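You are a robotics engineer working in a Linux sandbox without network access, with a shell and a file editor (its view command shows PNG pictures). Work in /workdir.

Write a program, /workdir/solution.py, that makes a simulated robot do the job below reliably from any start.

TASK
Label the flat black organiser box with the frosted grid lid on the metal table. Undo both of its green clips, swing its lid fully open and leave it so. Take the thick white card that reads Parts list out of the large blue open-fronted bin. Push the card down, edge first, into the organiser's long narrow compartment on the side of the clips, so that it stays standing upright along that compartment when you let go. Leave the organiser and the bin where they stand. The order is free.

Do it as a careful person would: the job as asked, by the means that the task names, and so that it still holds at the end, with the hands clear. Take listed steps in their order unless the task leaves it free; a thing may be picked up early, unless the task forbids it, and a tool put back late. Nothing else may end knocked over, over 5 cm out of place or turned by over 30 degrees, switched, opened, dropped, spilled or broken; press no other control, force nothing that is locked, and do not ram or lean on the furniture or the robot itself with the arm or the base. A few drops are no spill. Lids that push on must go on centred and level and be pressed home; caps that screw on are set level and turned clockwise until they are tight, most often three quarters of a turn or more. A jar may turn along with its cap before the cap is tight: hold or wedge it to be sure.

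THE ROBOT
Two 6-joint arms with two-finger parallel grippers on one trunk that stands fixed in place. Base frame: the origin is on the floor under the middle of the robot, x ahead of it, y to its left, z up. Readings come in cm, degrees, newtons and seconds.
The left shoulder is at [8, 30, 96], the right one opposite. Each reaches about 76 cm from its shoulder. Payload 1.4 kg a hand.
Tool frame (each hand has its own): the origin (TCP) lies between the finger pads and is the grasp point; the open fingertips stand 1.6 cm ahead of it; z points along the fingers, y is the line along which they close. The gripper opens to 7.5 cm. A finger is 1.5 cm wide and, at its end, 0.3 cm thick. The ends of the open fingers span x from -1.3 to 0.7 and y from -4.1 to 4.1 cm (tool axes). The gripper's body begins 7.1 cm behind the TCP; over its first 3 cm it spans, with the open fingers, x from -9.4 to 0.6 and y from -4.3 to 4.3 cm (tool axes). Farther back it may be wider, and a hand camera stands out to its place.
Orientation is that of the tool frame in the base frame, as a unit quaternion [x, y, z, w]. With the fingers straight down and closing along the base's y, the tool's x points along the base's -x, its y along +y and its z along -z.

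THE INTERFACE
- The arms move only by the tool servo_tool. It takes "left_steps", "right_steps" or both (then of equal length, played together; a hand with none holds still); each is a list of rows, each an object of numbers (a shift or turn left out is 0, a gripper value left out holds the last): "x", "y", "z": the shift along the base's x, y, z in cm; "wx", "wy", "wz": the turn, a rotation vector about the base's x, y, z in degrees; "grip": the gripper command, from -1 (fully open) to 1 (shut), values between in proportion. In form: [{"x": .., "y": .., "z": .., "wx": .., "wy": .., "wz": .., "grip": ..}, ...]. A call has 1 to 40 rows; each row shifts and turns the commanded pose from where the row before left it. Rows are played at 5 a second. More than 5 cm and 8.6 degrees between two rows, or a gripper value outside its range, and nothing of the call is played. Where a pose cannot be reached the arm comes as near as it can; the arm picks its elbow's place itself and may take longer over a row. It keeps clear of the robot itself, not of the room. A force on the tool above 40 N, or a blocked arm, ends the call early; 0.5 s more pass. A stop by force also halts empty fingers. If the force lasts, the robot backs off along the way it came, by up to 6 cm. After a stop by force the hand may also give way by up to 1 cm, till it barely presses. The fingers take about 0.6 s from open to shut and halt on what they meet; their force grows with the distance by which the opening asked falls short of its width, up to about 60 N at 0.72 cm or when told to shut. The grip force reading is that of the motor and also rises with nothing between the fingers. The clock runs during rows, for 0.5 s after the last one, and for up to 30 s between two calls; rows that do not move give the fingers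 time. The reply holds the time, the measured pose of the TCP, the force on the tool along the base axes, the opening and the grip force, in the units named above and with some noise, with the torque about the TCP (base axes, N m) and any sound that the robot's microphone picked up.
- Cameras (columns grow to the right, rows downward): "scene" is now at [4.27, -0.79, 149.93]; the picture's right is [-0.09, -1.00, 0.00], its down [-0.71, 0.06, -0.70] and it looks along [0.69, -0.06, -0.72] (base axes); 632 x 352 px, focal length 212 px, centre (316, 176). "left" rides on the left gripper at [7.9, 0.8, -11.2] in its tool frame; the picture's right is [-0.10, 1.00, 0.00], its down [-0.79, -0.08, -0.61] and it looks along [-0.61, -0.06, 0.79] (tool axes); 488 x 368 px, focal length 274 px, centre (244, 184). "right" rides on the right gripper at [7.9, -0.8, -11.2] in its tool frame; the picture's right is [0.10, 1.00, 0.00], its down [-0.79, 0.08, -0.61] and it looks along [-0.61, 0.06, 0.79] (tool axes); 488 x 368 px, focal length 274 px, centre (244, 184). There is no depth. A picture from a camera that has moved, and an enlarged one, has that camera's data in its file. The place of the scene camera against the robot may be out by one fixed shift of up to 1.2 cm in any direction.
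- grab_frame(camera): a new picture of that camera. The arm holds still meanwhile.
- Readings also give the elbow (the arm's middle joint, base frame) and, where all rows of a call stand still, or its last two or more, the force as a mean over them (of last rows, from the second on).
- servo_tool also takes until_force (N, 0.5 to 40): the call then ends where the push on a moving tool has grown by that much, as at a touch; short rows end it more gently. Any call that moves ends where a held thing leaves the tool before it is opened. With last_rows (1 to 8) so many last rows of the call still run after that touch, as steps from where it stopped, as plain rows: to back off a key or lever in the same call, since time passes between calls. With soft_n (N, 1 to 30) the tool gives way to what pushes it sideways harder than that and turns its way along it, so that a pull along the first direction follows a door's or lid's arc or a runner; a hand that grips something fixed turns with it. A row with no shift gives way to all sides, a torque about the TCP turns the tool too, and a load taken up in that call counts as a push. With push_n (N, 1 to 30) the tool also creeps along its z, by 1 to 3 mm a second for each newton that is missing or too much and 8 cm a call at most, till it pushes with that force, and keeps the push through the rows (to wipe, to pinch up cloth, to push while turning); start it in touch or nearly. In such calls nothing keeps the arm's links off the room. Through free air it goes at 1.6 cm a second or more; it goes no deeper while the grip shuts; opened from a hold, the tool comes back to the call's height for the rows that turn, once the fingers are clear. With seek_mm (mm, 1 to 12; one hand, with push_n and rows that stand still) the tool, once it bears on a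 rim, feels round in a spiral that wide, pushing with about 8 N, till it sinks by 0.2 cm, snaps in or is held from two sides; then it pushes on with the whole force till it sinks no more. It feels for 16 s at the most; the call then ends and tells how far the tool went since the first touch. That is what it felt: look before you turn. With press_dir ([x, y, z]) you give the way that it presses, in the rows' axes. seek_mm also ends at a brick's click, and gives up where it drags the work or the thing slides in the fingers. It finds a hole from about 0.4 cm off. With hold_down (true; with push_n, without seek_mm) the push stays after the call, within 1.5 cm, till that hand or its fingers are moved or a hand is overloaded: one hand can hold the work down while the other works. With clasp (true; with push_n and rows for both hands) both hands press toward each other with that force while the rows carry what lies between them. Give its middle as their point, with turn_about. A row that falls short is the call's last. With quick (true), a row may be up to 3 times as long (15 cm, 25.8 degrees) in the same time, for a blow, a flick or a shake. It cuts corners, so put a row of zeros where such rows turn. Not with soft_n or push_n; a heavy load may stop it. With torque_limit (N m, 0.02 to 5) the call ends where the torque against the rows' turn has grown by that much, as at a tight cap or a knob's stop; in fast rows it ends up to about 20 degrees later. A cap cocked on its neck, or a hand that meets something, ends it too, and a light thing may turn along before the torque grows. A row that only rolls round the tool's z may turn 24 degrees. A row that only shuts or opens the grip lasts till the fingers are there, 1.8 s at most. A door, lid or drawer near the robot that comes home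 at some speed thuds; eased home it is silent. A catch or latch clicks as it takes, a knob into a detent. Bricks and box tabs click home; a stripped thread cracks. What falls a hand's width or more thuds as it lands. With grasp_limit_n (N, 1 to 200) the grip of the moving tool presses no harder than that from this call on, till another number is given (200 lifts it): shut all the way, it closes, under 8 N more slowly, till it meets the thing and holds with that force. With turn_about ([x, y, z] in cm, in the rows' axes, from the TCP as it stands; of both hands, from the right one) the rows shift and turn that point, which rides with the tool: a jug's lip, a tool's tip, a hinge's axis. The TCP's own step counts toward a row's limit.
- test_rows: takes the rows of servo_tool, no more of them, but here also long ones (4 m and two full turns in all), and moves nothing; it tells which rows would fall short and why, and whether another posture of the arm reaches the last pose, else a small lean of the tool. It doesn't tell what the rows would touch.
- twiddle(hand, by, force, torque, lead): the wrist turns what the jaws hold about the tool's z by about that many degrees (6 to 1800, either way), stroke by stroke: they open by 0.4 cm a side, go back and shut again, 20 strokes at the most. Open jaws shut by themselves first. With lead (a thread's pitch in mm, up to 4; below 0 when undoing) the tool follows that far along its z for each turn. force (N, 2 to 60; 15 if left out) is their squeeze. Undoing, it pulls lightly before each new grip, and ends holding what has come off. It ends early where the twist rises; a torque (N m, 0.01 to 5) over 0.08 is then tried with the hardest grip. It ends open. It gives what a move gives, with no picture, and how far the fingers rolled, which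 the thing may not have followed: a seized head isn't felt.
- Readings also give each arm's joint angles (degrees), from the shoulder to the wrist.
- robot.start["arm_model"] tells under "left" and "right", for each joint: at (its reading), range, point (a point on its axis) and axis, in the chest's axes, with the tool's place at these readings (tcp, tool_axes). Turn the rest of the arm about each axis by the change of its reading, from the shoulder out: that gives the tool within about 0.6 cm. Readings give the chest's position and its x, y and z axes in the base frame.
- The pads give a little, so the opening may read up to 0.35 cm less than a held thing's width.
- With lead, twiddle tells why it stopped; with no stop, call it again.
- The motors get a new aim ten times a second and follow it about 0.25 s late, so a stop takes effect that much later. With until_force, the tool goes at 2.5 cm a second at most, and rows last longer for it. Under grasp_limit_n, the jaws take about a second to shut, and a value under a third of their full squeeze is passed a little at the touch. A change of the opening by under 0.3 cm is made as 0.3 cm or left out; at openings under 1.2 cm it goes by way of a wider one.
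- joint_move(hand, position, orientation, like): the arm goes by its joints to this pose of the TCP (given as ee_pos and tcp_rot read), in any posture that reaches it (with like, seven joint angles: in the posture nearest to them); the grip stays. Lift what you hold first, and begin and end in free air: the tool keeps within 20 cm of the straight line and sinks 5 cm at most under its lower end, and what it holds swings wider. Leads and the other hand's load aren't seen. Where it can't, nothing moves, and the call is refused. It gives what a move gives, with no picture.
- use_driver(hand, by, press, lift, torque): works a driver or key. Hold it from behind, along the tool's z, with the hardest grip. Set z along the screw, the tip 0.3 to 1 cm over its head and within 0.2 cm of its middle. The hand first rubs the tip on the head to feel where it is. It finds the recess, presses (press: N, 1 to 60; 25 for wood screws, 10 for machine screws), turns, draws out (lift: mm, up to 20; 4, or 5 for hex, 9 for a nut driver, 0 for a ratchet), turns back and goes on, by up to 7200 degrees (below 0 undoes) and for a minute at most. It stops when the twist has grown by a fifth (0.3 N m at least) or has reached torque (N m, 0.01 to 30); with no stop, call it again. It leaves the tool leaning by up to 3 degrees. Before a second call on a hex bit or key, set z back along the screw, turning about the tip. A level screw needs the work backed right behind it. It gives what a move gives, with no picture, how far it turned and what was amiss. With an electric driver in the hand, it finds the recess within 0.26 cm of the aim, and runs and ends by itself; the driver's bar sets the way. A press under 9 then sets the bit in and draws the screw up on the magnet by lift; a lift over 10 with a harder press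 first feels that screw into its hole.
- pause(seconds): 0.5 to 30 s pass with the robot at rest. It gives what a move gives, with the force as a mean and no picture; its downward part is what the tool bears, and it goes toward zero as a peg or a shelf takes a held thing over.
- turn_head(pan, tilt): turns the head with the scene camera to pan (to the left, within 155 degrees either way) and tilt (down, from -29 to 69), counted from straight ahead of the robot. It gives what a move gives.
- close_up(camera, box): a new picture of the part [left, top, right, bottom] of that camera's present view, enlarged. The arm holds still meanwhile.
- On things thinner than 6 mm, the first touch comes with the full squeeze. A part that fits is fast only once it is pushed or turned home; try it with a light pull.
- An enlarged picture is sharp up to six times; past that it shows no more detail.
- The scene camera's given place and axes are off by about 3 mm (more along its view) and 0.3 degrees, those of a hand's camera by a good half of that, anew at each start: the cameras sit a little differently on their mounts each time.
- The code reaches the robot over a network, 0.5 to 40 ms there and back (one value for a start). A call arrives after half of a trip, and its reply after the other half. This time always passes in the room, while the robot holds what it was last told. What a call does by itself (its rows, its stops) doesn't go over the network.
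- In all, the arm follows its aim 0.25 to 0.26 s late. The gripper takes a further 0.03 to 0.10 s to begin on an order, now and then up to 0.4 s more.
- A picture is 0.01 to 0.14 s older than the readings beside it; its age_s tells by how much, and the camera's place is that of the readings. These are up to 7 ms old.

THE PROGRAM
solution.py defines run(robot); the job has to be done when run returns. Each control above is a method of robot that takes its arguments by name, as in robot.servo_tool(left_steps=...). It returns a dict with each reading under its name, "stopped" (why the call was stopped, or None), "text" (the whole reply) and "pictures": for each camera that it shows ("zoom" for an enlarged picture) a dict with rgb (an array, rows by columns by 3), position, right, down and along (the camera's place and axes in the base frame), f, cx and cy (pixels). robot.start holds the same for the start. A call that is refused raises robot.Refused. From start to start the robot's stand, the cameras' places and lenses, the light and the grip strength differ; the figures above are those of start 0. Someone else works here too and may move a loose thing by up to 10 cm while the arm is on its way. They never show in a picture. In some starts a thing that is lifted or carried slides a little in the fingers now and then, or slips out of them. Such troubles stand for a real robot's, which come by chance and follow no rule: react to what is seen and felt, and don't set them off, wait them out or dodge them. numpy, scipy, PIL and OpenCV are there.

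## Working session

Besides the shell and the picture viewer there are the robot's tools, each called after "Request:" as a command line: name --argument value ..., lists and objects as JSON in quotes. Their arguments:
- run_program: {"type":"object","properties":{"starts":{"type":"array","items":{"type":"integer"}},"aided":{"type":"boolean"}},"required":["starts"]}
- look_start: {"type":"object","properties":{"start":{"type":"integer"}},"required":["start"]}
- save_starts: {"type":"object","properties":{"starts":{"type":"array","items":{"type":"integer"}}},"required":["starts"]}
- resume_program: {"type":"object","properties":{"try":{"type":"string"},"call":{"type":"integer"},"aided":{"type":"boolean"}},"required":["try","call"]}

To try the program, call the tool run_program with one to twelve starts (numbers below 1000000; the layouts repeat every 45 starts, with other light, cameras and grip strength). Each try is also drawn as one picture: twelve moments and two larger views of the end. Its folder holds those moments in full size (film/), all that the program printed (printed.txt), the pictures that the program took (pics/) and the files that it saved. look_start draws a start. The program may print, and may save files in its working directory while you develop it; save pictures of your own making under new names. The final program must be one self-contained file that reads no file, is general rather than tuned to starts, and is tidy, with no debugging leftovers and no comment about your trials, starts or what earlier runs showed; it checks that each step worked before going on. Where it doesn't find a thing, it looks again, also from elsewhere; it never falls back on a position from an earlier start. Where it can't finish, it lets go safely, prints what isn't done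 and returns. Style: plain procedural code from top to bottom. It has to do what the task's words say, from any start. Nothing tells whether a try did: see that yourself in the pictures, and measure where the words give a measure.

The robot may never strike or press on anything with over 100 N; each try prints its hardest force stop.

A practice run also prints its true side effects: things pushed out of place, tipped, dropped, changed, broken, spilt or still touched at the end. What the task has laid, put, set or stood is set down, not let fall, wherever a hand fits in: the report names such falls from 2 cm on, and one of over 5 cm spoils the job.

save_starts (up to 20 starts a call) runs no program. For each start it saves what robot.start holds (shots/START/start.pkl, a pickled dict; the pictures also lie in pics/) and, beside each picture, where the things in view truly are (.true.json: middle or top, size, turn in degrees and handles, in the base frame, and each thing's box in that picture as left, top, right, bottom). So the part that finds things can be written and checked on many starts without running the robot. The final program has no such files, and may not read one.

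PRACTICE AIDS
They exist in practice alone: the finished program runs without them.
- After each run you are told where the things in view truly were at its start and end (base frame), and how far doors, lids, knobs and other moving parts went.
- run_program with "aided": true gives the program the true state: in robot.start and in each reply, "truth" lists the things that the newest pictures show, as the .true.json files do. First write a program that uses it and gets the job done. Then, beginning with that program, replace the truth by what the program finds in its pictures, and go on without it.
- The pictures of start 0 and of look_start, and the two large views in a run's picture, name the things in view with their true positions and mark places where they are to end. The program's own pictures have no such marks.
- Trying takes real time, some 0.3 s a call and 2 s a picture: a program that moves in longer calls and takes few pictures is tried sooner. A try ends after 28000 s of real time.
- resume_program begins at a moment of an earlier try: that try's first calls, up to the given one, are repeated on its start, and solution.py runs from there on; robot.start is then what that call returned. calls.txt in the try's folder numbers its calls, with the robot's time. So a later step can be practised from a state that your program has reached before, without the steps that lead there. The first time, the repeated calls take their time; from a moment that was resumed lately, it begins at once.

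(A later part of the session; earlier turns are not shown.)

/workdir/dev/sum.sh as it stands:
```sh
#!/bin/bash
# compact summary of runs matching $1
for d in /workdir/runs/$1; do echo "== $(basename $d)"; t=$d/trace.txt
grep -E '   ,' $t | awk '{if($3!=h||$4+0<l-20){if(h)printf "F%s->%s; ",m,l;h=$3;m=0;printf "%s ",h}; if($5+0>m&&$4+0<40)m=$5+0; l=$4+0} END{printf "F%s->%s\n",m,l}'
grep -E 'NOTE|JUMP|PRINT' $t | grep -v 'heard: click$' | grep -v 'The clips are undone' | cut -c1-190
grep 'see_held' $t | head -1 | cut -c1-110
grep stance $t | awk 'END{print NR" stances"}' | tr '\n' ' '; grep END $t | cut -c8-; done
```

```bash
cd /workdir; dev/sum.sh '031_*'; grep -B8 -A8 'PRINT Looking' runs/031_start47/trace.txt | cut -c1-150
```

```text
== 031_start45
right F5->77; left F6->73
  161 see_held_card moved in hand [-0.49 -1.48  1.73] [ 1.93 -4.41  0.73]
4 stances ND 
== 031_start46
right F8.5->75; left F6->76
  162 see_held_card moved in hand [ 1.36  1.46 -1.73] [ 0.71 -1.68 -1.85]
4 stances ND 
== 031_start47
right F5->72; left F6->76
  150 NOTE ['lift_card'] stopped in row 6 (left hand): the held thing left the tool; the commanded pose is now the measured one
  157 PRINT Looking again: the left hand was stopped: stopped in row 6 (left hand): the held thing left the tool; the commanded pose is now the measured one
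  185 see_held_card moved in hand [ 0.09  1.28 -0.54] [-1.57  3.45 -1.92]
4 stances ND 
== 031_start48
left F5->56; right F8.5->76
  158 see_held_card moved in hand [-0.63 -0.93  1.01] [ 1.56 -1.16  0.58]
4 stances ND 
== 031_start49
right F6.5->60; left F5->63
  156 see_held_card moved in hand [-0.02  0.85 -1.33] [ 3.11  3.04 -0.61]
4 stances ND 
== 031_start50
right F4->75; left F6->75
  157 see_held_card moved in hand [ 1.06 -0.15  1.18] [ 1.8  -3.21  0.22]
4 stances ND 
  148    . [52.97, 12.86, 101.97] 5.5 
  149    . [53.02, 12.86, 102.12] 1.15 
  150 NOTE ['lift_card'] stopped in row 6 (left hand): the held thing left the tool; the commanded pose is now the measured one
  150    . [53.54, 12.66, 105.34] 0.0 
  153    . [53.53, 12.64, 105.35] 1.8 
  154    . [53.54, 12.67, 105.35] 2.59 
  154    . [53.54, 12.68, 105.36] 7.46 
  156    . [53.66, 12.68, 112.62] 7.46 
  157 PRINT Looking again: the left hand was stopped: stopped in row 6 (left hand): the held thing left the tool; the commanded pose is now the measur
  162 find_organiser [54.76 -9.98 85.41] -0.5 [75.77 76.68] 
  162 find_bin_and_card [56.77 22.32 85.4 ] -0.1 [56.56 13.32 85.8 ] [-0.07  0.   -2.84] 0.92 
  162    . [26.95, 38.0, 103.52] 7.46 
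  163    . [38.56, 14.23, 108.74] 7.46 
  166    . [43.7, 14.05, 107.7] 7.46 
  167    . [43.88, 13.93, 107.64] 7.46 
  167 confirm 71
  167    . [46.37, 13.92, 102.1] 7.46 
```

View /workdir/runs/031_start46/film.png

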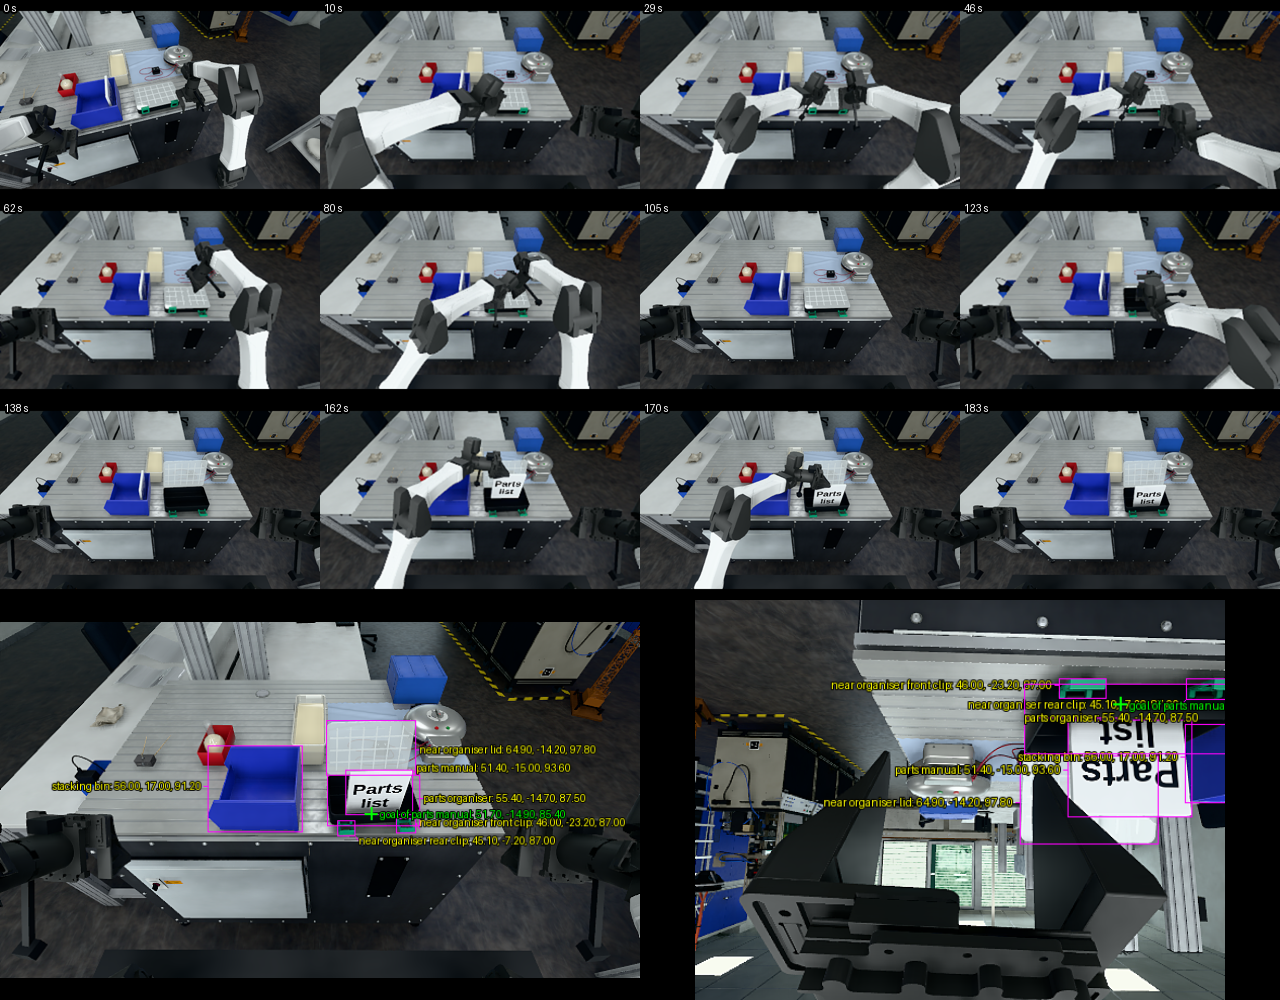

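```bash
cd /workdir; for s in 45 46 47 48 49 50; do echo == $s; grep -E 'find_organiser|lid_angle' runs/031_start$s/trace.txt | cut -c1-80; done; grep -E ';|sight' runs/031_start46/trace.txt | tail -24 | cut -c1-100
```

```text
== 45
    5 find_organiser [48.32 -5.3  86.05] -0.0 [0.49 0.51] 
   55 find_organiser [48.24 -5.34 86.2 ] -0.3 [76.96  1.35] 
  105 find_organiser [48.28 -5.32 86.13] 0.0 [76.61 76.83] 
  105 lid_angle 2
  105 lid_angle 2
  138 find_organiser [49.   -5.29 86.15] 0.7 [76.17 76.  ] 
  138 lid_angle 107
  181 find_organiser [49.   -5.28 86.13] 0.7 [76.62 76.07] 
== 46
    5 find_organiser [ 55.12 -14.73  84.93] -0.2 [-0.46 -0.13] 
   56 find_organiser [ 55.92 -14.3   85.05] 1.9 [75.38  0.15] 
  105 find_organiser [ 55.95 -14.35  85.  ] 2.0 [75.38 75.86] 
  105 lid_angle 2
  105 lid_angle 2
  138 find_organiser [ 56.39 -14.4   85.  ] 3.0 [75.47 75.23] 
  138 lid_angle 107
  183 find_organiser [ 56.39 -14.4   85.01] 2.9 [75.37 75.35] 
== 47
    5 find_organiser [54.55 -9.73 85.28] -0.1 [0.36 0.68] 
   54 find_organiser [54.55 -9.87 85.42] -0.2 [75.78  0.23] 
  105 find_organiser [ 54.68 -10.    85.44] -0.8 [75.99 75.59] 
  105 lid_angle 2
  105 lid_angle 2
  138 find_organiser [54.73 -9.97 85.46] -0.5 [75.94 76.57] 
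  138 lid_angle 108
  162 find_organiser [54.76 -9.98 85.41] -0.5 [75.77 76.68] 
  206 find_organiser [54.72 -9.98 85.47] -0.6 [75.99 74.81] 
== 48
    6 find_organiser [ 58.38 -10.09  85.85] 0.3 [1.11 0.95] 
   52 find_organiser [ 58.42 -10.09  85.77] 0.4 [ 1.   74.75] 
  101 find_organiser [58.64 -9.88 85.84] 1.6 [75.38 75.18] 
  101 lid_angle 2
  101 lid_angle 2
  134 find_organiser [58.88 -9.95 85.84] 2.3 [74.9  75.21] 
  134 lid_angle 108
  179 find_organiser [58.88 -9.95 85.85] 2.3 [75.03 75.38] 
== 49
    5 find_organiser [ 49.27 -10.25  85.29] -0.1 [0.04 0.3 ] 
   53 find_organiser [ 49.41 -10.3   85.42] -0.1 [75.86  1.32] 
   98 find_organiser [ 49.42 -10.25  85.38] -0.1 [75.96 75.39] 
   98 lid_angle 2
   98 lid_angle 2
  132 find_organiser [ 49.79 -10.27  85.38] 0.3 [75.58 74.56] 
  132 lid_angle 107
  176 find_organiser [ 49.78 -10.28  85.4 ] 0.3 [76.43 74.39] 
== 50
    5 find_organiser [49.41 -4.93 85.6 ] 0.0 [0.41 0.59] 
   50 find_organiser [49.31 -4.93 85.7 ] -0.2 [75.92  0.02] 
  100 find_organiser [49.28 -4.88 85.76] 0.0 [75.52 76.53] 
  100 lid_angle 2
  100 lid_angle 2
  134 find_organiser [49.4  -4.91 85.71] 0.1 [75.58 75.13] 
  134 lid_angle 107
  176 find_organiser [49.37 -4.9  85.75] 0.1 [75.56 76.39] 
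  106    ; [37.91, -17.03, 96.89] [-1.2, -2.6, 0.6] 
  109    ; [41.28, -18.97, 93.4] [-1.7, 1.0, 4.7] 
  110    ; [41.06, -19.14, 92.84] [-1.0, 0.8, 2.7] 
  111 sight right greenness [ 0.84 -0.03  0.02  1.94  1.05 -0.77] 0.94
  111    ; [42.78, -18.26, 92.42] [-3.3, -0.9, 3.6] 
  112    ; [43.24, -17.95, 92.8] [-3.6, -0.2, 1.2] 
  113 sight right greenness [ 0.78 -0.03 -0.02  2.07  0.68 -0.73] 0.98
  113    ; [45.48, -17.0, 93.33] [-3.5, -1.1, 1.3] 
  114    ; [45.54, -17.01, 93.05] [-2.5, -1.0, -0.2] 
  115    ; [46.98, -16.98, 92.79] [-3.4, -1.1, 2.4] 
  116    ; [47.11, -16.93, 92.65] [-4.6, 0.0, 1.2] 
  117    ; [47.44, -16.83, 95.49] [-0.4, 0.5, -3.7] 
  119    ; [48.94, -16.87, 97.05] [-3.4, -1.4, -0.6] 
  120    ; [49.74, -16.77, 98.46] [-1.3, 0.8, -3.3] 
  121    ; [50.98, -16.74, 101.33] [-1.6, -0.3, -3.7] 
  122    ; [52.71, -16.61, 104.16] [-4.5, -1.3, -3.1] 
  124    ; [54.72, -16.75, 106.45] [-6.3, -3.0, -1.3] 
  125    ; [57.45, -16.49, 106.95] [-5.5, -2.3, -1.4] 
  126    ; [60.08, -16.46, 107.62] [-5.3, -2.2, -1.7] 
  127    ; [62.92, -16.34, 107.78] [-7.0, -2.3, -1.2] 
  128    ; [65.63, -16.14, 107.48] [-7.7, -1.4, 0.8] 
  129    ; [63.25, -16.37, 106.67] [8.2, 3.2, 1.1] 
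  131    ; [53.31, -16.71, 107.21] [4.8, 1.3, 0.0] 
  146 sight left blueness [0.41 1.05 0.25 1.68 0.06 0.6 ] 0.98
```

Request:
run_program --starts '[51,52,53,54,55,56,57,58,59,60,61,62]'

```text
start 51: the program ran to its end; ended at 213 s after 150 calls; force stops 0; side effects: none; picture: runs/032_start51/film.png
truly, at the start (base frame, cm): near organiser front clip middle [45.7, -23.0, 89.3], turned to 0.0 degrees (shut 0.0, open 75.0); near organiser rear clip middle [45.7, -7.0, 89.3], turned to 0.0 degrees (shut 0.0, open 75.0); near organiser lid middle [53.6, -15.0, 90.4], turned to -0.0 degrees (shut 0.0, open 105.0); parts manual middle [56.0, 8.9, 93.6], turned -90.0 degrees; parts organiser middle [54.0, -15.0, 87.5], turned 0.0 degrees; stacking bin middle [56.0, 17.0, 91.2], turned -90.0 degrees; front pull cord middle [73.7, -22.5, 86.1]; cabinet latch middle [42.6, 54.7, 59.5], turned to -0.0 degrees (shut 0.0, open 90.0); lid pull block middle [78.5, -21.2, 86.8], turned -90.0 degrees; rear pull cord middle [80.5, -21.0, 86.2]; control cabinet door middle [43.0, 32.1, 47.0], turned to 0.0 degrees (shut 0.0, open 115.0)
truly, at the end (base frame, cm): near organiser front clip middle [46.0, -23.2, 89.3], turned to 0.0 degrees (shut 0.0, open 75.0); near organiser rear clip middle [45.3, -7.1, 87.0], turned to 75.0 degrees (shut 0.0, open 75.0); near organiser lid middle [54.3, -15.5, 90.4], turned to -0.0 degrees (shut 0.0, open 105.0); parts manual middle [56.0, 8.9, 93.6], turned -90.0 degrees; near organiser compartment top [51.0, -15.4, 85.4], turned -3.0 degrees; stacking bin middle [56.0, 17.0, 91.2], turned -90.0 degrees; parts organiser middle [54.7, -15.6, 87.5], turned -3.0 degrees
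truly, parts that move: near organiser front clip turns from 0 (shut) to 75 (open) degrees: 0 at the start, 0 to 0 on the way, 0 at the end; near organiser rear clip turns from 0 (shut) to 75 (open) degrees: 0 at the start, 0 to 75 on the way, 75 at the end; near organiser lid turns from 0 (shut) to 105 (open) degrees: -0 at the start, -0 to -0 on the way, -0 at the end; cabinet latch turns from 0 (shut) to 90 (open) degrees: -0 at the start, -0 to -0 on the way, -0 at the end; control cabinet door turns from 0 (shut) to 115 (open) degrees: 0 at the start, 0 to 0 on the way, 0 at the end; waffle iron lid turns from 0 (shut) to 100 (open) degrees: -0 at the start, -0 to -0 on the way, -0 at the end; browning dial turns from 0 (shut) to 240 (open) degrees: 0 at the start, 0 to 0 on the way, 0 at the end
Looking again: the left hand was stopped: stopped in row 13 (left hand): the arm was blocked (hand on something outside); the commanded pose is now the measured one
Looking again: the left hand was stopped: stopped in row 13 (left hand): the arm was blocked (hand on something outside); the commanded pose is now the measured one
Looking again: the left hand was stopped: stopped in row 13 (left hand): the arm was blocked (hand on something outside); the commanded pose is now the measured one
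Looking again: the left hand was stopped: stopped in row 13 (left hand): the arm was blocked (hand on something outside); the commanded pose is now the measured one
Looking again: the left hand was stopped: stopped in row 13 (left hand): the arm was blocked (hand on something outside); the commanded pose is now the measured one
Looking again: the left hand was stopped: stopped in row 13 (left hand): the arm was blocked (hand on something outside); the commanded pose is now the measured one
Not done: undo the clips, open the lid, stand the card in the organiser (no tries are left).

start 52: the program ran to its end; ended at 201 s after 176 calls; force stops 0; side effects: none; picture: runs/032_start52/film.png
truly, at the start (base frame, cm): near organiser front clip middle [45.7, -18.0, 89.3], turned to 0.0 degrees (shut 0.0, open 75.0); near organiser rear clip middle [45.7, -2.0, 89.3], turned to 0.0 degrees (shut 0.0, open 75.0); near organiser lid middle [53.6, -10.0, 90.4], turned to -0.0 degrees (shut 0.0, open 105.0); parts manual middle [56.0, 13.9, 93.6], turned -90.0 degrees; near organiser compartment top [50.3, -10.0, 85.4], turned 0.0 degrees; parts organiser middle [54.0, -10.0, 87.5], turned 0.0 degrees; stacking bin middle [56.0, 22.0, 91.2], turned -90.0 degrees; front pull cord middle [73.7, -17.5, 86.1]; lid pull block middle [78.5, -16.2, 86.8], turned -90.0 degrees; rear pull cord middle [80.5, -16.0, 86.2]; cabinet latch middle [42.6, 59.7, 59.5], turned to -0.0 degrees (shut 0.0, open 90.0); control cabinet door middle [43.0, 37.1, 47.0], turned to 0.0 degrees (shut 0.0, open 115.0)
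truly, at the end (base frame, cm): near organiser front clip middle [44.9, -18.4, 87.0], turned to 75.0 degrees (shut 0.0, open 75.0); near organiser rear clip middle [45.0, -2.4, 87.0], turned to 75.0 degrees (shut 0.0, open 75.0); near organiser lid middle [64.3, -10.5, 97.8], turned to 105.0 degrees (shut 0.0, open 105.0); parts manual middle [51.5, -10.6, 93.6], turned 180.0 degrees; near organiser compartment top [51.1, -10.4, 85.4], turned 0.0 degrees; stacking bin middle [56.0, 22.0, 91.2], turned -90.0 degrees; parts organiser middle [54.8, -10.4, 87.5], turned 0.0 degrees
truly, parts that move: near organiser front clip turns from 0 (shut) to 75 (open) degrees: 0 at the start, 0 to 75 on the way, 75 at the end; near organiser rear clip turns from 0 (shut) to 75 (open) degrees: 0 at the start, 0 to 75 on the way, 75 at the end; near organiser lid turns from 0 (shut) to 105 (open) degrees: -0 at the start, -0 to 105 on the way, 105 at the end; cabinet latch turns from 0 (shut) to 90 (open) degrees: -0 at the start, -0 to -0 on the way, -0 at the end; control cabinet door turns from 0 (shut) to 115 (open) degrees: 0 at the start, 0 to 0 on the way, 0 at the end; waffle iron lid turns from 0 (shut) to 100 (open) degrees: -0 at the start, -0 to -0 on the way, -0 at the end; browning dial turns from 0 (shut) to 240 (open) degrees: 0 at the start, 0 to 0 on the way, 0 at the end
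Looking again: the left hand was stopped: stopped in row 6 (left hand): the held thing left the tool; the commanded pose is now the measured one
The clips are undone, the lid is open and the card stands in the organiser.

start 53: the program ran to its end; ended at 188 s after 155 calls; force stops 0; side effects: none; picture: runs/032_start53/film.png
truly, at the start (base frame, cm): near organiser front clip middle [50.7, -18.0, 89.3], turned to 0.0 degrees (shut 0.0, open 75.0); near organiser rear clip middle [50.7, -2.0, 89.3], turned to 0.0 degrees (shut 0.0, open 75.0); near organiser lid middle [58.6, -10.0, 90.4], turned to -0.0 degrees (shut 0.0, open 105.0); parts manual middle [61.0, 13.9, 93.6], turned -90.0 degrees; stacking bin middle [61.0, 22.0, 91.2], turned -90.0 degrees; parts organiser middle [59.0, -10.0, 87.5], turned 0.0 degrees; front pull cord middle [78.7, -17.5, 86.1]; cabinet latch middle [47.6, 59.7, 59.5], turned to -0.0 degrees (shut 0.0, open 90.0); control cabinet door middle [48.0, 37.1, 47.0], turned to 0.0 degrees (shut 0.0, open 115.0); round flask middle [81.8, 39.5, 91.8], turned -90.0 degrees
truly, at the end (base frame, cm): near organiser front clip middle [49.5, -18.1, 87.0], turned to 75.0 degrees (shut 0.0, open 75.0); near organiser rear clip middle [49.6, -2.1, 87.0], turned to 75.0 degrees (shut 0.0, open 75.0); near organiser lid middle [68.9, -10.2, 97.8], turned to 105.0 degrees (shut 0.0, open 105.0); parts manual middle [55.7, -10.7, 93.6], turned 180.0 degrees; near organiser compartment top [55.7, -10.2, 85.4], turned 0.0 degrees; stacking bin middle [61.0, 22.0, 91.2], turned -90.0 degrees
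truly, parts that move: near organiser front clip turns from 0 (shut) to 75 (open) degrees: 0 at the start, 0 to 75 on the way, 75 at the end; near organiser rear clip turns from 0 (shut) to 75 (open) degrees: 0 at the start, 0 to 75 on the way, 75 at the end; near organiser lid turns from 0 (shut) to 105 (open) degrees: -0 at the start, -0 to 105 on the way, 105 at the end; cabinet latch turns from 0 (shut) to 90 (open) degrees: -0 at the start, -0 to -0 on the way, -0 at the end; control cabinet door turns from 0 (shut) to 115 (open) degrees: 0 at the start, 0 to 0 on the way, 0 at the end; waffle iron lid turns from 0 (shut) to 100 (open) degrees: -0 at the start, -0 to -0 on the way, -0 at the end; browning dial turns from 0 (shut) to 240 (open) degrees: 0 at the start, 0 to 0 on the way, 0 at the end
The clips are undone, the lid is open and the card stands in the organiser.

start 54: the program ran to its end; ended at 180 s after 161 calls; force stops 0; side effects: none; picture: runs/032_start54/film.png
truly, at the start (base frame, cm): near organiser front clip middle [40.7, -18.0, 89.3], turned to 0.0 degrees (shut 0.0, open 75.0); near organiser rear clip middle [40.7, -2.0, 89.3], turned to 0.0 degrees (shut 0.0, open 75.0); near organiser lid middle [48.6, -10.0, 90.4], turned to -0.0 degrees (shut 0.0, open 105.0); parts manual middle [51.0, 13.9, 93.6], turned -90.0 degrees; parts organiser middle [49.0, -10.0, 87.5], turned 0.0 degrees; stacking bin middle [51.0, 22.0, 91.2], turned -90.0 degrees; front pull cord middle [68.7, -17.5, 86.1]; lid pull block middle [73.5, -16.2, 86.8], turned -90.0 degrees; rear pull cord middle [75.5, -16.0, 86.2]; waffle iron lid middle [79.5, -34.6, 92.5], turned to -0.0 degrees (shut 0.0, open 100.0); waffle iron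 middle [79.9, -34.6, 87.7], turned -90.0 degrees; browning dial middle [80.5, -34.6, 95.4], turned to 0.0 degrees (shut 0.0, open 240.0); cabinet latch middle [37.6, 59.7, 59.5], turned to -0.0 degrees (shut 0.0, open 90.0); round flask middle [71.8, 39.5, 91.8], turned -90.0 degrees; control cabinet door middle [38.0, 37.1, 47.0], turned to 0.0 degrees (shut 0.0, open 115.0); paper towel middle [82.8, -34.0, 85.0], its own corners [[65.8, -23.0, 85.0], [65.8, -45.0, 85.0], [99.8, -45.0, 85.0], [99.8, -23.0, 85.0]], 100% lying open
truly, at the end (base frame, cm): near organiser front clip middle [40.0, -18.1, 87.0], turned to 75.0 degrees (shut 0.0, open 75.0); near organiser rear clip middle [39.5, -2.1, 87.0], turned to 75.0 degrees (shut 0.0, open 75.0); near organiser lid middle [59.1, -9.5, 97.8], turned to 105.0 degrees (shut 0.0, open 105.0); parts manual middle [46.0, -10.3, 93.6], turned -179.0 degrees; near organiser compartment top [45.9, -9.9, 85.4], turned 2.0 degrees; stacking bin middle [51.0, 22.0, 91.2], turned -90.0 degrees; parts organiser middle [49.5, -9.8, 87.5], turned 2.0 degrees
truly, parts that move: near organiser front clip turns from 0 (shut) to 75 (open) degrees: 0 at the start, 0 to 75 on the way, 75 at the end; near organiser rear clip turns from 0 (shut) to 75 (open) degrees: 0 at the start, 0 to 75 on the way, 75 at the end; near organiser lid turns from 0 (shut) to 105 (open) degrees: -0 at the start, -0 to 105 on the way, 105 at the end; waffle iron lid turns from 0 (shut) to 100 (open) degrees: -0 at the start, -0 to -0 on the way, -0 at the end; browning dial turns from 0 (shut) to 240 (open) degrees: 0 at the start, 0 to 0 on the way, 0 at the end; cabinet latch turns from 0 (shut) to 90 (open) degrees: -0 at the start, -0 to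 -0 on the way, -0 at the end; control cabinet door turns from 0 (shut) to 115 (open) degrees: 0 at the start, 0 to 0 on the way, 0 at the end
The clips are undone, the lid is open and the card stands in the organiser.

start 55: the program ran to its end; ended at 172 s after 155 calls; force stops 0; side effects: none; picture: runs/032_start55/film.png
truly, at the start (base frame, cm): near organiser front clip middle [40.7, -13.0, 89.3], turned to 0.0 degrees (shut 0.0, open 75.0); near organiser rear clip middle [40.7, 3.0, 89.3], turned to 0.0 degrees (shut 0.0, open 75.0); near organiser lid middle [48.6, -5.0, 90.4], turned to -0.0 degrees (shut 0.0, open 105.0); parts manual middle [51.0, 18.9, 93.6], turned -90.0 degrees; stacking bin middle [51.0, 27.0, 91.2], turned -90.0 degrees; parts organiser middle [49.0, -5.0, 87.5], turned 0.0 degrees; front pull cord middle [68.7, -12.5, 86.1]; lid pull block middle [73.5, -11.2, 86.8], turned -90.0 degrees; waffle iron lid middle [79.5, -29.6, 92.5], turned to -0.0 degrees (shut 0.0, open 100.0); waffle iron middle [79.9, -29.6, 87.7], turned -90.0 degrees; rear pull cord middle [75.5, -11.0, 86.2]; browning dial middle [80.5, -29.6, 95.4], turned to 0.0 degrees (shut 0.0, open 240.0); paper towel middle [82.8, -29.0, 85.0], its own corners [[65.8, -18.0, 85.0], [65.8, -40.0, 85.0], [99.8, -40.0, 85.0], [99.8, -18.0, 85.0]], 100% lying open; round flask middle [71.8, 44.5, 91.8], turned -90.0 degrees; control cabinet door middle [38.0, 42.1, 47.0], turned to 0.0 degrees (shut 0.0, open 115.0)
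truly, at the end (base frame, cm): near organiser front clip middle [39.5, -13.0, 87.0], turned to 75.0 degrees (shut 0.0, open 75.0); near organiser rear clip middle [39.3, 3.0, 87.0], turned to 75.0 degrees (shut 0.0, open 75.0); near organiser lid middle [58.8, -4.8, 97.8], turned to 105.0 degrees (shut 0.0, open 105.0); parts manual middle [45.4, -5.4, 93.6], turned -180.0 degrees; near organiser compartment top [45.6, -5.0, 85.4], turned 1.0 degrees; stacking bin middle [51.0, 27.0, 91.2], turned -90.0 degrees; parts organiser middle [49.3, -4.9, 87.5], turned 1.0 degrees
truly, parts that move: near organiser front clip turns from 0 (shut) to 75 (open) degrees: 0 at the start, 0 to 75 on the way, 75 at the end; near organiser rear clip turns from 0 (shut) to 75 (open) degrees: 0 at the start, 0 to 75 on the way, 75 at the end; near organiser lid turns from 0 (shut) to 105 (open) degrees: -0 at the start, -0 to 105 on the way, 105 at the end; waffle iron lid turns from 0 (shut) to 100 (open) degrees: -0 at the start, -0 to -0 on the way, -0 at the end; browning dial turns from 0 (shut) to 240 (open) degrees: 0 at the start, 0 to 0 on the way, 0 at the end; control cabinet door turns from 0 (shut) to 115 (open) degrees: 0 at the start, 0 to 0 on the way, 0 at the end
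The clips are undone, the lid is open and the card stands in the organiser.

start 56: the program ran to its end; ended at 175 s after 151 calls; force stops 0; side effects: none; picture: runs/032_start56/film.png
truly, at the start (base frame, cm): near organiser front clip middle [45.7, -23.0, 89.3], turned to 0.0 degrees (shut 0.0, open 75.0); near organiser rear clip middle [45.7, -7.0, 89.3], turned to 0.0 degrees (shut 0.0, open 75.0); near organiser lid middle [53.6, -15.0, 90.4], turned to -0.0 degrees (shut 0.0, open 105.0); parts manual middle [56.0, 8.9, 93.6], turned -90.0 degrees; parts organiser middle [54.0, -15.0, 87.5], turned 0.0 degrees; stacking bin middle [56.0, 17.0, 91.2], turned -90.0 degrees; front pull cord middle [73.7, -22.5, 86.1]; lid pull block middle [78.5, -21.2, 86.8], turned -90.0 degrees; cabinet latch middle [42.6, 54.7, 59.5], turned to -0.0 degrees (shut 0.0, open 90.0); rear pull cord middle [80.5, -21.0, 86.2]; control cabinet door middle [43.0, 32.1, 47.0], turned to 0.0 degrees (shut 0.0, open 115.0)
truly, at the end (base frame, cm): near organiser front clip middle [44.3, -22.9, 87.0], turned to 75.0 degrees (shut 0.0, open 75.0); near organiser rear clip middle [44.3, -6.9, 87.0], turned to 75.0 degrees (shut 0.0, open 75.0); near organiser lid middle [63.7, -14.9, 97.8], turned to 105.0 degrees (shut 0.0, open 105.0); parts manual middle [50.3, -15.1, 93.6], turned -180.0 degrees; near organiser compartment top [50.5, -14.9, 85.4], turned 0.0 degrees; stacking bin middle [56.0, 17.0, 91.2], turned -90.0 degrees; parts organiser middle [54.1, -14.9, 87.5], turned 0.0 degrees
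truly, parts that move: near organiser front clip turns from 0 (shut) to 75 (open) degrees: 0 at the start, 0 to 75 on the way, 75 at the end; near organiser rear clip turns from 0 (shut) to 75 (open) degrees: 0 at the start, 0 to 75 on the way, 75 at the end; near organiser lid turns from 0 (shut) to 105 (open) degrees: -0 at the start, -0 to 105 on the way, 105 at the end; cabinet latch turns from 0 (shut) to 90 (open) degrees: -0 at the start, -0 to -0 on the way, -0 at the end; control cabinet door turns from 0 (shut) to 115 (open) degrees: 0 at the start, 0 to 0 on the way, 0 at the end; waffle iron lid turns from 0 (shut) to 100 (open) degrees: -0 at the start, -0 to -0 on the way, -0 at the end; browning dial turns from 0 (shut) to 240 (open) degrees: 0 at the start, 0 to 0 on the way, 0 at the end
The clips are undone, the lid is open and the card stands in the organiser.

start 57: the program ran to its end; ended at 246 s after 218 calls; force stops 0; side effects: manual on the floor; picture: runs/032_start57/film.png
truly, at the start (base frame, cm): near organiser front clip middle [45.7, -18.0, 89.3], turned to 0.0 degrees (shut 0.0, open 75.0); near organiser rear clip middle [45.7, -2.0, 89.3], turned to 0.0 degrees (shut 0.0, open 75.0); near organiser lid middle [53.6, -10.0, 90.4], turned to -0.0 degrees (shut 0.0, open 105.0); parts manual middle [56.0, 13.9, 93.6], turned -90.0 degrees; near organiser compartment top [50.3, -10.0, 85.4], turned 0.0 degrees; parts organiser middle [54.0, -10.0, 87.5], turned 0.0 degrees; stacking bin middle [56.0, 22.0, 91.2], turned -90.0 degrees; front pull cord middle [73.7, -17.5, 86.1]; lid pull block middle [78.5, -16.2, 86.8], turned -90.0 degrees; cabinet latch middle [42.6, 59.7, 59.5], turned to -0.0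 degrees (shut 0.0, open 90.0); rear pull cord middle [80.5, -16.0, 86.2]; control cabinet door middle [43.0, 37.1, 47.0], turned to 0.0 degrees (shut 0.0, open 115.0)
truly, at the end (base frame, cm): near organiser front clip middle [44.5, -18.1, 87.0], turned to 75.0 degrees (shut 0.0, open 75.0); near organiser rear clip middle [44.5, -2.1, 87.0], turned to 75.0 degrees (shut 0.0, open 75.0); near organiser lid middle [63.8, -10.1, 97.8], turned to 105.0 degrees (shut 0.0, open 105.0); parts manual middle [33.7, -18.8, 0.6], turned -35.0 degrees; near organiser compartment top [50.6, -10.1, 85.4], turned 0.0 degrees; stacking bin middle [56.0, 22.0, 91.2], turned -90.0 degrees; parts organiser middle [54.3, -10.1, 87.5], turned 0.0 degrees
truly, parts that move: near organiser front clip turns from 0 (shut) to 75 (open) degrees: 0 at the start, 0 to 75 on the way, 75 at the end; near organiser rear clip turns from 0 (shut) to 75 (open) degrees: 0 at the start, 0 to 75 on the way, 75 at the end; near organiser lid turns from 0 (shut) to 105 (open) degrees: -0 at the start, -0 to 105 on the way, 105 at the end; cabinet latch turns from 0 (shut) to 90 (open) degrees: -0 at the start, -0 to -0 on the way, -0 at the end; control cabinet door turns from 0 (shut) to 115 (open) degrees: 0 at the start, 0 to 0 on the way, 0 at the end; waffle iron lid turns from 0 (shut) to 100 (open) degrees: -0 at the start, -0 to -0 on the way, -0 at the end; browning dial turns from 0 (shut) to 240 (open) degrees: 0 at the start, 0 to 0 on the way, 0 at the end
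Looking again: the left hand was stopped: stopped in row 1 (left hand): the held thing left the tool; the commanded pose is now the measured one
Looking again: the left hand was stopped: stopped in row 2 (left hand): the held thing left the tool; the commanded pose is now the measured one
Looking again: the left hand was stopped: stopped in row 6 (left hand): the held thing left the tool; the commanded pose is now the measured one
Looking again: no card was found standing in the bin
Looking again: no card was found standing in the bin
Not done: stand the card in the organiser (no tries are left).

start 58: the program ran to its end; ended at 183 s after 152 calls; force stops 0; side effects: none; picture: runs/032_start58/film.png
truly, at the start (base frame, cm): near organiser front clip middle [50.7, -18.0, 89.3], turned to 0.0 degrees (shut 0.0, open 75.0); near organiser rear clip middle [50.7, -2.0, 89.3], turned to 0.0 degrees (shut 0.0, open 75.0); near organiser lid middle [58.6, -10.0, 90.4], turned to -0.0 degrees (shut 0.0, open 105.0); parts manual middle [61.0, 13.9, 93.6], turned -90.0 degrees; near organiser compartment top [55.3, -10.0, 85.4], turned 0.0 degrees; stacking bin middle [61.0, 22.0, 91.2], turned -90.0 degrees; parts organiser middle [59.0, -10.0, 87.5], turned 0.0 degrees; front pull cord middle [78.7, -17.5, 86.1]; cabinet latch middle [47.6, 59.7, 59.5], turned to -0.0 degrees (shut 0.0, open 90.0); control cabinet door middle [48.0, 37.1, 47.0], turned to 0.0 degrees (shut 0.0, open 115.0); round flask middle [81.8, 39.5, 91.8], turned -90.0 degrees
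truly, at the end (base frame, cm): near organiser front clip middle [50.8, -18.0, 87.0], turned to 75.0 degrees (shut 0.0, open 75.0); near organiser rear clip middle [50.1, -2.1, 87.0], turned to 75.0 degrees (shut 0.0, open 75.0); near organiser lid middle [69.8, -9.2, 97.8], turned to 105.0 degrees (shut 0.0, open 105.0); parts manual middle [56.5, -10.1, 93.6], turned -178.0 degrees; near organiser compartment top [56.6, -9.8, 85.4], turned 3.0 degrees; stacking bin middle [61.0, 22.0, 91.2], turned -90.0 degrees
truly, parts that move: near organiser front clip turns from 0 (shut) to 75 (open) degrees: 0 at the start, 0 to 75 on the way, 75 at the end; near organiser rear clip turns from 0 (shut) to 75 (open) degrees: 0 at the start, 0 to 75 on the way, 75 at the end; near organiser lid turns from 0 (shut) to 105 (open) degrees: -0 at the start, -0 to 105 on the way, 105 at the end; cabinet latch turns from 0 (shut) to 90 (open) degrees: -0 at the start, -0 to -0 on the way, -0 at the end; control cabinet door turns from 0 (shut) to 115 (open) degrees: 0 at the start, 0 to 0 on the way, 0 at the end; waffle iron lid turns from 0 (shut) to 100 (open) degrees: -0 at the start, -0 to -0 on the way, -0 at the end; browning dial turns from 0 (shut) to 240 (open) degrees: 0 at the start, 0 to 0 on the way, 0 at the end
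The clips are undone, the lid is open and the card stands in the organiser.

start 59: the program ran to its end; ended at 170 s after 152 calls; force stops 0; side effects: none; picture: runs/032_start59/film.png
truly, at the start (base frame, cm): near organiser front clip middle [40.7, -18.0, 89.3], turned to 0.0 degrees (shut 0.0, open 75.0); near organiser rear clip middle [40.7, -2.0, 89.3], turned to 0.0 degrees (shut 0.0, open 75.0); near organiser lid middle [48.6, -10.0, 90.4], turned to -0.0 degrees (shut 0.0, open 105.0); parts manual middle [51.0, 13.9, 93.6], turned -90.0 degrees; parts organiser middle [49.0, -10.0, 87.5], turned 0.0 degrees; stacking bin middle [51.0, 22.0, 91.2], turned -90.0 degrees; front pull cord middle [68.7, -17.5, 86.1]; lid pull block middle [73.5, -16.2, 86.8], turned -90.0 degrees; rear pull cord middle [75.5, -16.0, 86.2]; waffle iron lid middle [79.5, -34.6, 92.5], turned to -0.0 degrees (shut 0.0, open 100.0); waffle iron middle [79.9, -34.6, 87.7], turned -90.0 degrees; browning dial middle [80.5, -34.6, 95.4], turned to 0.0 degrees (shut 0.0, open 240.0); round flask middle [71.8, 39.5, 91.8], turned -90.0 degrees; cabinet latch middle [37.6, 59.7, 59.5], turned to -0.0 degrees (shut 0.0, open 90.0); control cabinet door middle [38.0, 37.1, 47.0], turned to 0.0 degrees (shut 0.0, open 115.0); paper towel middle [82.8, -34.0, 85.0], its own corners [[65.8, -23.0, 85.0], [65.8, -45.0, 85.0], [99.8, -45.0, 85.0], [99.8, -23.0, 85.0]], 100% lying open
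truly, at the end (base frame, cm): near organiser front clip middle [39.7, -18.1, 87.0], turned to 75.0 degrees (shut 0.0, open 75.0); near organiser rear clip middle [39.4, -2.1, 87.0], turned to 75.0 degrees (shut 0.0, open 75.0); near organiser lid middle [58.9, -9.7, 97.8], turned to 105.0 degrees (shut 0.0, open 105.0); parts manual middle [45.6, -10.3, 93.6], turned -179.0 degrees; near organiser compartment top [45.6, -10.0, 85.4], turned 1.0 degrees; stacking bin middle [51.0, 22.0, 91.2], turned -90.0 degrees; parts organiser middle [49.3, -9.9, 87.5], turned 1.0 degrees
truly, parts that move: near organiser front clip turns from 0 (shut) to 75 (open) degrees: 0 at the start, 0 to 75 on the way, 75 at the end; near organiser rear clip turns from 0 (shut) to 75 (open) degrees: 0 at the start, 0 to 75 on the way, 75 at the end; near organiser lid turns from 0 (shut) to 105 (open) degrees: -0 at the start, -0 to 105 on the way, 105 at the end; waffle iron lid turns from 0 (shut) to 100 (open) degrees: -0 at the start, -0 to -0 on the way, -0 at the end; browning dial turns from 0 (shut) to 240 (open) degrees: 0 at the start, 0 to 0 on the way, 0 at the end; cabinet latch turns from 0 (shut) to 90 (open) degrees: -0 at the start, -0 to -0 on the way, -0 at the end; control cabinet door turns from 0 (shut) to 115 (open) degrees: 0 at the start, 0 to 0 on the way, 0 at the end
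The clips are undone, the lid is open and the card stands in the organiser.

start 60: the program ran to its end; ended at 173 s after 152 calls; force stops 0; side effects: none; picture: runs/032_start60/film.png
truly, at the start (base frame, cm): near organiser front clip middle [40.7, -13.0, 89.3], turned to 0.0 degrees (shut 0.0, open 75.0); near organiser rear clip middle [40.7, 3.0, 89.3], turned to 0.0 degrees (shut 0.0, open 75.0); near organiser lid middle [48.6, -5.0, 90.4], turned to -0.0 degrees (shut 0.0, open 105.0); parts manual middle [51.1, 18.9, 93.6], turned -90.0 degrees; stacking bin middle [51.2, 27.0, 91.2], turned -90.0 degrees; parts organiser middle [49.0, -5.0, 87.5], turned 0.0 degrees; front pull cord middle [68.7, -12.5, 86.1]; lid pull block middle [73.5, -11.2, 86.8], turned -90.0 degrees; waffle iron lid middle [79.5, -29.6, 92.5], turned to -0.0 degrees (shut 0.0, open 100.0); waffle iron middle [79.9, -29.6, 87.7], turned -90.0 degrees; rear pull cord middle [75.5, -11.0, 86.2]; browning dial middle [80.5, -29.6, 95.4], turned to 0.0 degrees (shut 0.0, open 240.0); paper towel middle [82.8, -29.0, 85.0], its own corners [[65.8, -18.0, 85.0], [65.8, -40.0, 85.0], [99.8, -40.0, 85.0], [99.8, -18.0, 85.0]], 100% lying open; round flask middle [71.8, 44.5, 91.8], turned -90.0 degrees; control cabinet door middle [38.0, 42.1, 47.0], turned to 0.0 degrees (shut 0.0, open 115.0)
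truly, at the end (base frame, cm): near organiser front clip middle [39.4, -13.0, 87.0], turned to 75.0 degrees (shut 0.0, open 75.0); near organiser rear clip middle [39.3, 3.0, 87.0], turned to 75.0 degrees (shut 0.0, open 75.0); near organiser lid middle [58.7, -4.8, 97.8], turned to 105.0 degrees (shut 0.0, open 105.0); parts manual middle [45.8, -5.2, 93.6], turned -180.0 degrees; near organiser compartment top [45.5, -4.9, 85.4], turned 1.0 degrees; stacking bin middle [51.2, 27.0, 91.2], turned -90.0 degrees; parts organiser middle [49.2, -4.9, 87.5], turned 1.0 degrees
truly, parts that move: near organiser front clip turns from 0 (shut) to 75 (open) degrees: 0 at the start, 0 to 75 on the way, 75 at the end; near organiser rear clip turns from 0 (shut) to 75 (open) degrees: 0 at the start, 0 to 75 on the way, 75 at the end; near organiser lid turns from 0 (shut) to 105 (open) degrees: -0 at the start, -0 to 105 on the way, 105 at the end; waffle iron lid turns from 0 (shut) to 100 (open) degrees: -0 at the start, -0 to -0 on the way, -0 at the end; browning dial turns from 0 (shut) to 240 (open) degrees: 0 at the start, 0 to 0 on the way, 0 at the end; control cabinet door turns from 0 (shut) to 115 (open) degrees: 0 at the start, 0 to 0 on the way, 0 at the end
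The clips are undone, the lid is open and the card stands in the organiser.

start 61: the program ran to its end; ended at 184 s after 157 calls; force stops 0; side effects: none; picture: runs/032_start61/film.png
truly, at the start (base frame, cm): near organiser front clip middle [45.7, -23.0, 89.3], turned to 0.0 degrees (shut 0.0, open 75.0); near organiser rear clip middle [45.7, -7.0, 89.3], turned to 0.0 degrees (shut 0.0, open 75.0); near organiser lid middle [53.6, -15.0, 90.4], turned to -0.0 degrees (shut 0.0, open 105.0); parts manual middle [56.0, 8.9, 93.6], turned -90.0 degrees; parts organiser middle [54.0, -15.0, 87.5], turned 0.0 degrees; stacking bin middle [56.0, 17.0, 91.2], turned -90.0 degrees; front pull cord middle [73.7, -22.5, 86.1]; lid pull block middle [78.5, -21.2, 86.8], turned -90.0 degrees; cabinet latch middle [42.6, 54.7, 59.5], turned to -0.0 degrees (shut 0.0, open 90.0); rear pull cord middle [80.5, -21.0, 86.2]; control cabinet door middle [43.0, 32.1, 47.0], turned to 0.0 degrees (shut 0.0, open 115.0)
truly, at the end (base frame, cm): near organiser front clip middle [44.5, -23.0, 87.0], turned to 75.0 degrees (shut 0.0, open 75.0); near organiser rear clip middle [45.0, -7.0, 87.0], turned to 75.0 degrees (shut 0.0, open 75.0); near organiser lid middle [64.1, -15.7, 97.8], turned to 105.0 degrees (shut 0.0, open 105.0); parts manual middle [51.3, -15.8, 93.6], turned 178.0 degrees; near organiser compartment top [50.9, -15.3, 85.4], turned -2.0 degrees; stacking bin middle [56.0, 17.0, 91.2], turned -90.0 degrees; parts organiser middle [54.6, -15.4, 87.5], turned -2.0 degrees
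truly, parts that move: near organiser front clip turns from 0 (shut) to 75 (open) degrees: 0 at the start, 0 to 75 on the way, 75 at the end; near organiser rear clip turns from 0 (shut) to 75 (open) degrees: 0 at the start, 0 to 75 on the way, 75 at the end; near organiser lid turns from 0 (shut) to 105 (open) degrees: -0 at the start, -0 to 105 on the way, 105 at the end; cabinet latch turns from 0 (shut) to 90 (open) degrees: -0 at the start, -0 to -0 on the way, -0 at the end; control cabinet door turns from 0 (shut) to 115 (open) degrees: 0 at the start, 0 to 0 on the way, 0 at the end; waffle iron lid turns from 0 (shut) to 100 (open) degrees: -0 at the start, -0 to -0 on the way, -0 at the end; browning dial turns from 0 (shut) to 240 (open) degrees: 0 at the start, 0 to 0 on the way, 0 at the end
The clips are undone, the lid is open and the card stands in the organiser.

start 62: the program ran to its end; ended at 176 s after 151 calls; force stops 0; side effects: none; picture: runs/032_start62/film.png
truly, at the start (base frame, cm): near organiser front clip middle [45.7, -18.0, 89.3], turned to 0.0 degrees (shut 0.0, open 75.0); near organiser rear clip middle [45.7, -2.0, 89.3], turned to 0.0 degrees (shut 0.0, open 75.0); near organiser lid middle [53.6, -10.0, 90.4], turned to -0.0 degrees (shut 0.0, open 105.0); parts manual middle [56.0, 13.9, 93.6], turned -90.0 degrees; near organiser compartment top [50.3, -10.0, 85.4], turned 0.0 degrees; parts organiser middle [54.0, -10.0, 87.5], turned 0.0 degrees; stacking bin middle [56.0, 22.0, 91.2], turned -90.0 degrees; front pull cord middle [73.7, -17.5, 86.1]; lid pull block middle [78.5, -16.2, 86.8], turned -90.0 degrees; rear pull cord middle [80.5, -16.0, 86.2]; cabinet latch middle [42.6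, 59.7, 59.5], turned to -0.0 degrees (shut 0.0, open 90.0); control cabinet door middle [43.0, 37.1, 47.0], turned to 0.0 degrees (shut 0.0, open 115.0)
truly, at the end (base frame, cm): near organiser front clip middle [44.2, -18.0, 87.0], turned to 75.0 degrees (shut 0.0, open 75.0); near organiser rear clip middle [44.3, -2.0, 87.0], turned to 75.0 degrees (shut 0.0, open 75.0); near organiser lid middle [63.6, -10.0, 97.8], turned to 105.0 degrees (shut 0.0, open 105.0); parts manual middle [50.4, -10.5, 93.6], turned 179.0 degrees; near organiser compartment top [50.4, -10.0, 85.4], turned 0.0 degrees; stacking bin middle [56.0, 22.0, 91.2], turned -90.0 degrees; parts organiser middle [54.1, -10.0, 87.5], turned 0.0 degrees
truly, parts that move: near organiser front clip turns from 0 (shut) to 75 (open) degrees: 0 at the start, 0 to 75 on the way, 75 at the end; near organiser rear clip turns from 0 (shut) to 75 (open) degrees: 0 at the start, 0 to 75 on the way, 75 at the end; near organiser lid turns from 0 (shut) to 105 (open) degrees: -0 at the start, -0 to 105 on the way, 105 at the end; cabinet latch turns from 0 (shut) to 90 (open) degrees: -0 at the start, -0 to -0 on the way, -0 at the end; control cabinet door turns from 0 (shut) to 115 (open) degrees: 0 at the start, 0 to 0 on the way, 0 at the end; waffle iron lid turns from 0 (shut) to 100 (open) degrees: -0 at the start, -0 to -0 on the way, -0 at the end; browning dial turns from 0 (shut) to 240 (open) degrees: 0 at the start, 0 to 0 on the way, 0 at the end
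The clips are undone, the lid is open and the card stands in the organiser.
```

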